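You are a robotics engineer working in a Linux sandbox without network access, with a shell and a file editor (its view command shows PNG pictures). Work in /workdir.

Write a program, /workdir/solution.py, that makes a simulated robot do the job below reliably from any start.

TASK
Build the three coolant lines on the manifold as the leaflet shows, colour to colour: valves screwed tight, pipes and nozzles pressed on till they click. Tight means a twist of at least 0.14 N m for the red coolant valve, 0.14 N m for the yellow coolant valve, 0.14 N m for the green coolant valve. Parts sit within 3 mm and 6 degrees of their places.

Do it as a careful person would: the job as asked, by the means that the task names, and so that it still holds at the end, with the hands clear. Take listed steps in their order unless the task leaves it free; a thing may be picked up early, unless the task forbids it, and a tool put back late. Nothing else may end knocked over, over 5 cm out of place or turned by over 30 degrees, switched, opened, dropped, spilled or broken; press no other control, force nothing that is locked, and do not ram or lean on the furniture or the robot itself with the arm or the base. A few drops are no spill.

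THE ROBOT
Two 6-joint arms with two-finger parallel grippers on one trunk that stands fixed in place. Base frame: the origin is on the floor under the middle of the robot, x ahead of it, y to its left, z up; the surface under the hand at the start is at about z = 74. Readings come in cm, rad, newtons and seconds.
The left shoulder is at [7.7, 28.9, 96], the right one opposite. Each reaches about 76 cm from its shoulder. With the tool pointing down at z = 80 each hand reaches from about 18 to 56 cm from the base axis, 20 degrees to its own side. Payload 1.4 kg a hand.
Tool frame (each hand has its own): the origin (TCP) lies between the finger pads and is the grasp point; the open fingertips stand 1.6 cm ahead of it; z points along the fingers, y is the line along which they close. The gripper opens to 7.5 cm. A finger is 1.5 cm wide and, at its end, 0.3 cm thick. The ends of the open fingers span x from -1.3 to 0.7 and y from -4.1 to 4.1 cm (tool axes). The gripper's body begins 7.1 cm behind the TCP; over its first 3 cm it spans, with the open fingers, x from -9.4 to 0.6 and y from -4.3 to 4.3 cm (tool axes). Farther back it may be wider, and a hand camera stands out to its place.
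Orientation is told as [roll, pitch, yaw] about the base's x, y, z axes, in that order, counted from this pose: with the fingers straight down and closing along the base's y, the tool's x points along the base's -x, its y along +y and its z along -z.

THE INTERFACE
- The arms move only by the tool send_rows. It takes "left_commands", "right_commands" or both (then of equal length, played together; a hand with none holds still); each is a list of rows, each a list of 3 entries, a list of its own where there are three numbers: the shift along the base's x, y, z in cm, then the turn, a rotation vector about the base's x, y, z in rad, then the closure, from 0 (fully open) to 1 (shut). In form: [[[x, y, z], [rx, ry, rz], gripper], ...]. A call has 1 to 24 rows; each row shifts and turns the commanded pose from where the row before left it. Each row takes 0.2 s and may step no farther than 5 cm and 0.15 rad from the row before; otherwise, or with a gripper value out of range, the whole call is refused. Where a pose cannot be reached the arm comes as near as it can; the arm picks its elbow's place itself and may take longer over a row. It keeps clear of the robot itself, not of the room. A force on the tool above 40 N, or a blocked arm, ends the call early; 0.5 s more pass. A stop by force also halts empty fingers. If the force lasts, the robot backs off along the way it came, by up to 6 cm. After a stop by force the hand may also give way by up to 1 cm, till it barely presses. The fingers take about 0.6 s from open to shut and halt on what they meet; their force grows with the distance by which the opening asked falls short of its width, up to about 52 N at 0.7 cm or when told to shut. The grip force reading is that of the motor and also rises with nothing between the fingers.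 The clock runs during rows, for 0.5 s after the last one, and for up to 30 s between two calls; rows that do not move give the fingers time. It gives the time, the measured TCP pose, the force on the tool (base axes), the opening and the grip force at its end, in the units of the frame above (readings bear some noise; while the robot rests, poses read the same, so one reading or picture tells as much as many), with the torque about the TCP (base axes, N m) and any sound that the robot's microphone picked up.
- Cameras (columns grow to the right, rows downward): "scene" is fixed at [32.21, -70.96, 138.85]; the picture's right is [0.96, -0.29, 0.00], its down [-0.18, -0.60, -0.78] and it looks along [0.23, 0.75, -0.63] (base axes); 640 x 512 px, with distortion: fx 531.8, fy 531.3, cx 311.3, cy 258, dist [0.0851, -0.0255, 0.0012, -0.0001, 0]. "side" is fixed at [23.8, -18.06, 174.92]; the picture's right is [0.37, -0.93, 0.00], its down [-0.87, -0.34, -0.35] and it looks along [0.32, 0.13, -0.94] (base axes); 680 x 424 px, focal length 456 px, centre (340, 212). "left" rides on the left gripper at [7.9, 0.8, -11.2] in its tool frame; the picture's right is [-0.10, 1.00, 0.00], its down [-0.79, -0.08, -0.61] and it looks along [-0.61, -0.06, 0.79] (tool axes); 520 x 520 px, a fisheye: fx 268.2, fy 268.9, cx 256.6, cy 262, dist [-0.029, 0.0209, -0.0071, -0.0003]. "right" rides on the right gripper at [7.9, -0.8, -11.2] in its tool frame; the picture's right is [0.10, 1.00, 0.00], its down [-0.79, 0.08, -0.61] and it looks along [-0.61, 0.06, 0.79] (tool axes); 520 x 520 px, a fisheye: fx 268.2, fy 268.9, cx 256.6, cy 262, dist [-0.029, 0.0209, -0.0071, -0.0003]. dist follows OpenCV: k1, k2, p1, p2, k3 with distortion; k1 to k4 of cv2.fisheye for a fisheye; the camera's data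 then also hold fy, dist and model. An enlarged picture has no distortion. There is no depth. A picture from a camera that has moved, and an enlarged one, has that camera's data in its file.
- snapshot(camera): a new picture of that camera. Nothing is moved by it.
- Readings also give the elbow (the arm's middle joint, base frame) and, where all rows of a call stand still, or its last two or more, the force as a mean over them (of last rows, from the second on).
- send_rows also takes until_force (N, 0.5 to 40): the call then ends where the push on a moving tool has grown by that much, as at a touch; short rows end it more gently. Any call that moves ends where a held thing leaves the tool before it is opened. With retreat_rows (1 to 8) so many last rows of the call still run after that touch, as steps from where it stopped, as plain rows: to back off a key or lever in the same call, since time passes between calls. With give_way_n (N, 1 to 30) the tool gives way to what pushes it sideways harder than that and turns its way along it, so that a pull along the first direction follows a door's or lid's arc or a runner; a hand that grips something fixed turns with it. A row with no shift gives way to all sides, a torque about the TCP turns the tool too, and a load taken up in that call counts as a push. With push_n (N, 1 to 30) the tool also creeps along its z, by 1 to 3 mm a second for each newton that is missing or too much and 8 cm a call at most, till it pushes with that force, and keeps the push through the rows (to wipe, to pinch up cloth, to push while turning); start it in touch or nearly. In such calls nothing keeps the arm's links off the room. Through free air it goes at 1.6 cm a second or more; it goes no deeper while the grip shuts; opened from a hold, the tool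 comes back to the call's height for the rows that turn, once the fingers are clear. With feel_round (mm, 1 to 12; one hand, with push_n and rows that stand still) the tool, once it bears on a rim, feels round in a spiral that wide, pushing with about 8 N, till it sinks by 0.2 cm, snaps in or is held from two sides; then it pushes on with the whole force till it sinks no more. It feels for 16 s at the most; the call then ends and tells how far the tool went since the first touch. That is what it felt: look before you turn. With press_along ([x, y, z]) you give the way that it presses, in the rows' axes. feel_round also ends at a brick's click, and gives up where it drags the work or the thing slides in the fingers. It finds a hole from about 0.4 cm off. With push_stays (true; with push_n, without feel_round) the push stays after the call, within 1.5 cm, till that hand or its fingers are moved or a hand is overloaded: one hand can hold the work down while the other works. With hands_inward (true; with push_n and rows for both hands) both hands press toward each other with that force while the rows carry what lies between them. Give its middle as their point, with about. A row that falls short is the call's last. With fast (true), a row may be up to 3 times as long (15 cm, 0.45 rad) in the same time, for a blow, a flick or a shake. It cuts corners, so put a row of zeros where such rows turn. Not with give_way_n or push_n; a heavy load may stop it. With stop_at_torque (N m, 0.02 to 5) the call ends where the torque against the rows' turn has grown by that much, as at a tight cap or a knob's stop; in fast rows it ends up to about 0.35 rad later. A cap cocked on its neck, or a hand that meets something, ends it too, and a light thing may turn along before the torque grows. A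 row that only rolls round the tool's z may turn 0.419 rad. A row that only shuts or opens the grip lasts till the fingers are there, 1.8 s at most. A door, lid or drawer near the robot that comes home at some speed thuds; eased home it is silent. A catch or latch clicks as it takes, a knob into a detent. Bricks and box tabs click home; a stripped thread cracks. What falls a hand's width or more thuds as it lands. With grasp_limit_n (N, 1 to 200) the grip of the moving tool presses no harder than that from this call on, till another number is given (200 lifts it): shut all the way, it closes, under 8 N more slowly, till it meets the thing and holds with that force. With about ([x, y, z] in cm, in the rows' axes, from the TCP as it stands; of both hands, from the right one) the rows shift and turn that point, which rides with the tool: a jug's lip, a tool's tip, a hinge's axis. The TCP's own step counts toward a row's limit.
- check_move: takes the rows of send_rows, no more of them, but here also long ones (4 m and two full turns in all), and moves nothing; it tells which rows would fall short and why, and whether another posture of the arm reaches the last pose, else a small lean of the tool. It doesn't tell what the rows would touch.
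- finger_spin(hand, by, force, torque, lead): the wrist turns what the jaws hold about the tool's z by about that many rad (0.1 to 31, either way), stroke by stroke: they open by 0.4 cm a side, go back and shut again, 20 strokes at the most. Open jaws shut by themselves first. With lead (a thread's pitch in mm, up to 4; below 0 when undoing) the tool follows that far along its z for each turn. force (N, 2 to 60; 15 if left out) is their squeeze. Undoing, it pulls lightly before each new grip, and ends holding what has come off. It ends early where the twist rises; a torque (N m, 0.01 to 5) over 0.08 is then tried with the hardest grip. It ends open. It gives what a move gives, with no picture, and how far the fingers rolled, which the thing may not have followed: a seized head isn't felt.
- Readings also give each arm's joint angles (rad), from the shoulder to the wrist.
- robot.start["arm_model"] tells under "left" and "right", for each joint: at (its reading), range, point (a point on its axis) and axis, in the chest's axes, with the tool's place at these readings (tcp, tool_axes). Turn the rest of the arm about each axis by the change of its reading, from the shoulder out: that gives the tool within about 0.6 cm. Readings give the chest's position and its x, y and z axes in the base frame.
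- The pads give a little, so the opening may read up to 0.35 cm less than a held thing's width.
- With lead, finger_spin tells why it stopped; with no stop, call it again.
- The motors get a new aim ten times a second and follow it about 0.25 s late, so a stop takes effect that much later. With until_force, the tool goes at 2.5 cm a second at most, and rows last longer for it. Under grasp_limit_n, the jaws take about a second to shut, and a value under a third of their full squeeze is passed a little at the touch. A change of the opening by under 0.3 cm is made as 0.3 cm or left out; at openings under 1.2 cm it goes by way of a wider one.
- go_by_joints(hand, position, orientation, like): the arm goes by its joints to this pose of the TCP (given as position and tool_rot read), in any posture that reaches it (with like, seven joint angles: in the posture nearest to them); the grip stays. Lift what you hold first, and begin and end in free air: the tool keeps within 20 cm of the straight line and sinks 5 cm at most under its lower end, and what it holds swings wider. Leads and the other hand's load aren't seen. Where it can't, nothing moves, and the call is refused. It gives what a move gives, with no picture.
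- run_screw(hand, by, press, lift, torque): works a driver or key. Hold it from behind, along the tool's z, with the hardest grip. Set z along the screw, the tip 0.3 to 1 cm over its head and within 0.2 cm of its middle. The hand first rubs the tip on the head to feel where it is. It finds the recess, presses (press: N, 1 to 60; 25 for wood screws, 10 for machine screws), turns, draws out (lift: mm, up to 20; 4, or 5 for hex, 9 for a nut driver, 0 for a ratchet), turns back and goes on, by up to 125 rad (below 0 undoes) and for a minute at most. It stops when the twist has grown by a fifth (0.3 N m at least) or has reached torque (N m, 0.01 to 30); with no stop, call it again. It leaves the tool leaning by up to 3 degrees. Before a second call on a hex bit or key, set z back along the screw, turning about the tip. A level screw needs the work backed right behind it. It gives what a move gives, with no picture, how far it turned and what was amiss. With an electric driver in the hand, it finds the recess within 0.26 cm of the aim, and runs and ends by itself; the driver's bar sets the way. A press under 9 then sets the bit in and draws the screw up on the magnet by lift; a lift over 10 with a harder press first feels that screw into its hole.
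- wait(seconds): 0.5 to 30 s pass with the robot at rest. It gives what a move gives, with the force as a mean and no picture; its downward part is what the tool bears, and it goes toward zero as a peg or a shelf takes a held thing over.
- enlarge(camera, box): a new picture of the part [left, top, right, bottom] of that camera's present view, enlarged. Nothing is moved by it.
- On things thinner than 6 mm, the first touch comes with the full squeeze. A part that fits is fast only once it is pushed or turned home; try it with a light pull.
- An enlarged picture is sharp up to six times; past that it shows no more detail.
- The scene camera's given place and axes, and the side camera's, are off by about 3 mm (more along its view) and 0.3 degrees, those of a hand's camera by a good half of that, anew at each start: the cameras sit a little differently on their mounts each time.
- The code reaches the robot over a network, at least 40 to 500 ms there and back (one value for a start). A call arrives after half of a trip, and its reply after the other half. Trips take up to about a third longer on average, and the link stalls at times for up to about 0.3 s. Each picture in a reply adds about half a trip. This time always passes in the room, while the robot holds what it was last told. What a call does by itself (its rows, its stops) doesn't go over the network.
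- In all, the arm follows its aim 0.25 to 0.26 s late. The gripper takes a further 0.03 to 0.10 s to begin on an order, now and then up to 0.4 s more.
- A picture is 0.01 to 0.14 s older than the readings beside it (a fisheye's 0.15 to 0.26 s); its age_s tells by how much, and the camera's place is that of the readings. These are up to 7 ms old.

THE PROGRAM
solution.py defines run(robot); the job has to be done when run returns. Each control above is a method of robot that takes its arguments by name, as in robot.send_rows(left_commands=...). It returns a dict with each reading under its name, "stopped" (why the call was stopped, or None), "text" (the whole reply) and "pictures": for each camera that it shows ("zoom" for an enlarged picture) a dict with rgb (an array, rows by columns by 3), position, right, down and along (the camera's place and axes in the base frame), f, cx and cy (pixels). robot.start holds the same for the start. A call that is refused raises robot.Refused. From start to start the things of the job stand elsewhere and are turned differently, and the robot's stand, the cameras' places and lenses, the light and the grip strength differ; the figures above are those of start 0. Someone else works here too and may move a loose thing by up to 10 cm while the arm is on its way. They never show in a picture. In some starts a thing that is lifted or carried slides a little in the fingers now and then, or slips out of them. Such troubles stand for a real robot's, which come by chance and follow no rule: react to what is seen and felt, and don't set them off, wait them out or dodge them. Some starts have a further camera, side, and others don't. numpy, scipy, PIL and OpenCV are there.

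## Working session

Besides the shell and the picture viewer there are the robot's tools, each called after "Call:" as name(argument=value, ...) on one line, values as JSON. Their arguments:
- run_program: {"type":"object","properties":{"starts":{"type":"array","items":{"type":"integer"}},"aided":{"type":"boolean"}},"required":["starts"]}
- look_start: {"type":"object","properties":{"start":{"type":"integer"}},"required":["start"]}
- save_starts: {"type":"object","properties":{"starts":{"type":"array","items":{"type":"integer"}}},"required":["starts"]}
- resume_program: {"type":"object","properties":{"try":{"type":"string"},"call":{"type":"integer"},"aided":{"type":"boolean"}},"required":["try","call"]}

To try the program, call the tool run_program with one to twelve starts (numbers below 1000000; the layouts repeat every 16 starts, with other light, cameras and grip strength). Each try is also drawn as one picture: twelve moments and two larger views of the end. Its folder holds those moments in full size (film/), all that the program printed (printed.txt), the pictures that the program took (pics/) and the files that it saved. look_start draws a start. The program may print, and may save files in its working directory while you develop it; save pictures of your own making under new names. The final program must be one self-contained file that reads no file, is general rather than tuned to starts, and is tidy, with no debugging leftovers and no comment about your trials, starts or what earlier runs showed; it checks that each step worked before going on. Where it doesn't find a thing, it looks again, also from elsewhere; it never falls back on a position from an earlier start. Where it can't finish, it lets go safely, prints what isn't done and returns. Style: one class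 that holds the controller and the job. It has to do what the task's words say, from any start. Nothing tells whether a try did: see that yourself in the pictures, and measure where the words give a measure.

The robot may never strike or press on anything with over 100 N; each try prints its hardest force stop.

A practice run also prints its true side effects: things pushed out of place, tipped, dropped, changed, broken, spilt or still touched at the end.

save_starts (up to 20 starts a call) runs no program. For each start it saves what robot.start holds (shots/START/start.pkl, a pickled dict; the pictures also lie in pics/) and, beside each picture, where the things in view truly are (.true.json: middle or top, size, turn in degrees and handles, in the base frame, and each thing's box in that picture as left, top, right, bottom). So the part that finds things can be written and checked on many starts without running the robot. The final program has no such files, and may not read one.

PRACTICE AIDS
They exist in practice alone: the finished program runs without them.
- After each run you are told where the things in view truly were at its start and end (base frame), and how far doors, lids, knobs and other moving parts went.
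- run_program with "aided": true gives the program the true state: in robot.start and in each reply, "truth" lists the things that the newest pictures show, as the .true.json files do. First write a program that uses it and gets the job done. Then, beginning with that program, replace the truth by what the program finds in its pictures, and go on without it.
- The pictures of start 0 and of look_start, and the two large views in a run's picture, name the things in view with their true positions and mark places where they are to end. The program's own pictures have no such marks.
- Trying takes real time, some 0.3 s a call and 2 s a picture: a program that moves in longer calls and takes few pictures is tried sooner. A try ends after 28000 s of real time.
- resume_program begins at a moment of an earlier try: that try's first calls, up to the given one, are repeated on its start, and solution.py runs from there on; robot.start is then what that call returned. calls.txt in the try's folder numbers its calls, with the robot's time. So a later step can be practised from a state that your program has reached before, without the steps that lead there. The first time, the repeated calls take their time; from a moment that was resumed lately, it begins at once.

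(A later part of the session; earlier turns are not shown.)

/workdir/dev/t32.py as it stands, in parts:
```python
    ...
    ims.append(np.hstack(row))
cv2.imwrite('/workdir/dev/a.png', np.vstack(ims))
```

```bash
cd /workdir; md5sum solution.py dev/solution_075.py runs/075_start380/solution.py; python3 - <<'E'
import cv2,numpy as np
tiles=[]
for s in range(380,392):
    im=cv2.imread(f'runs/075_start{s}/film.png'); h,w=im.shape[:2]
    t=cv2.resize(im[int(h*0.6):,:w//2],(480,300),interpolation=cv2.INTER_AREA)
    cv2.putText(t,str(s),(4,22),0,0.7,(0,255,255),2); tiles.append(t)
cv2.imwrite('dev/a.png',np.vstack([np.hstack(tiles[i:i+4]) for i in (0,4,8)]))
E
grep -c slipped runs/075_*/printed.txt; ls runs/075_start380/film
```

```text
f8a91bc0174f5d302445262be4436fa3  solution.py
f8a91bc0174f5d302445262be4436fa3  dev/solution_075.py
f8a91bc0174f5d302445262be4436fa3  runs/075_start380/solution.py
runs/075_start380/printed.txt:1
runs/075_start381/printed.txt:0
runs/075_start382/printed.txt:1
runs/075_start383/printed.txt:2
runs/075_start384/printed.txt:5
runs/075_start385/printed.txt:0
runs/075_start386/printed.txt:1
runs/075_start387/printed.txt:0
runs/075_start388/printed.txt:2
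runs/075_start389/printed.txt:1
runs/075_start390/printed.txt:0
runs/075_start391/printed.txt:2
00_0s.png
01_84s.png
02_196s.png
03_363s.png
04_497s.png
05_703s.png
06_971s.png
07_1205s.png
08_1470s.png
09_1791s.png
10_2058s.png
11_2380s.png
```

View /workdir/dev/a.png

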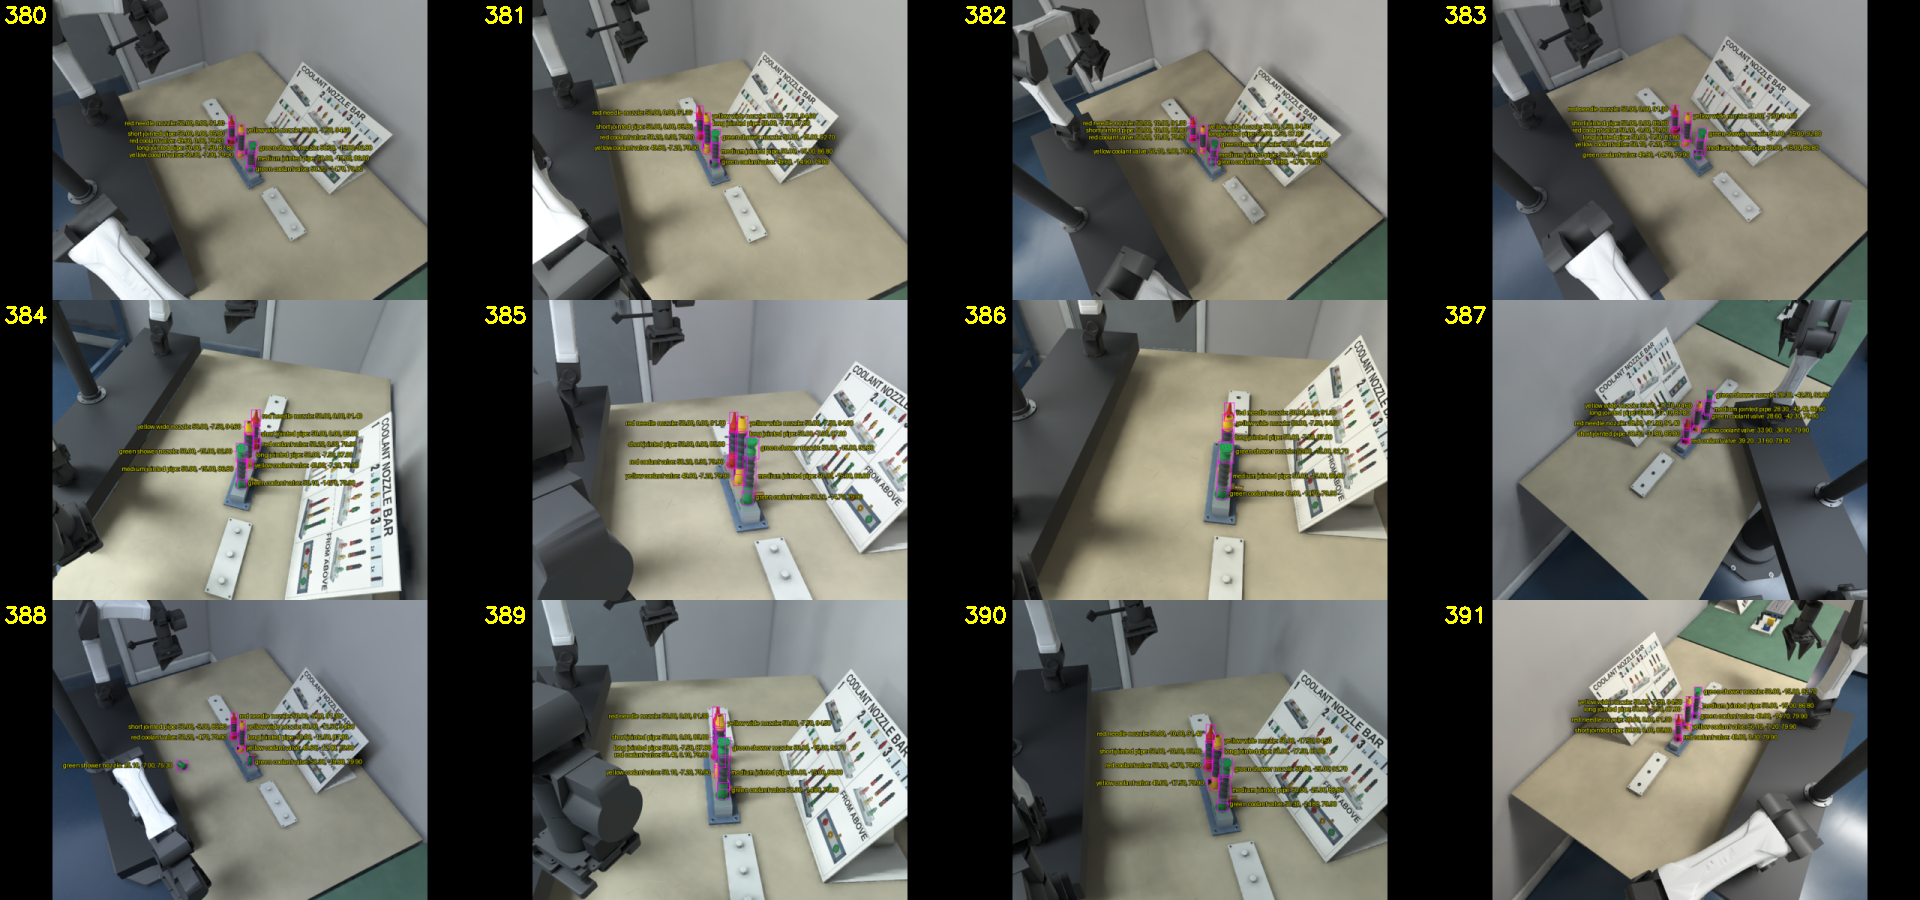

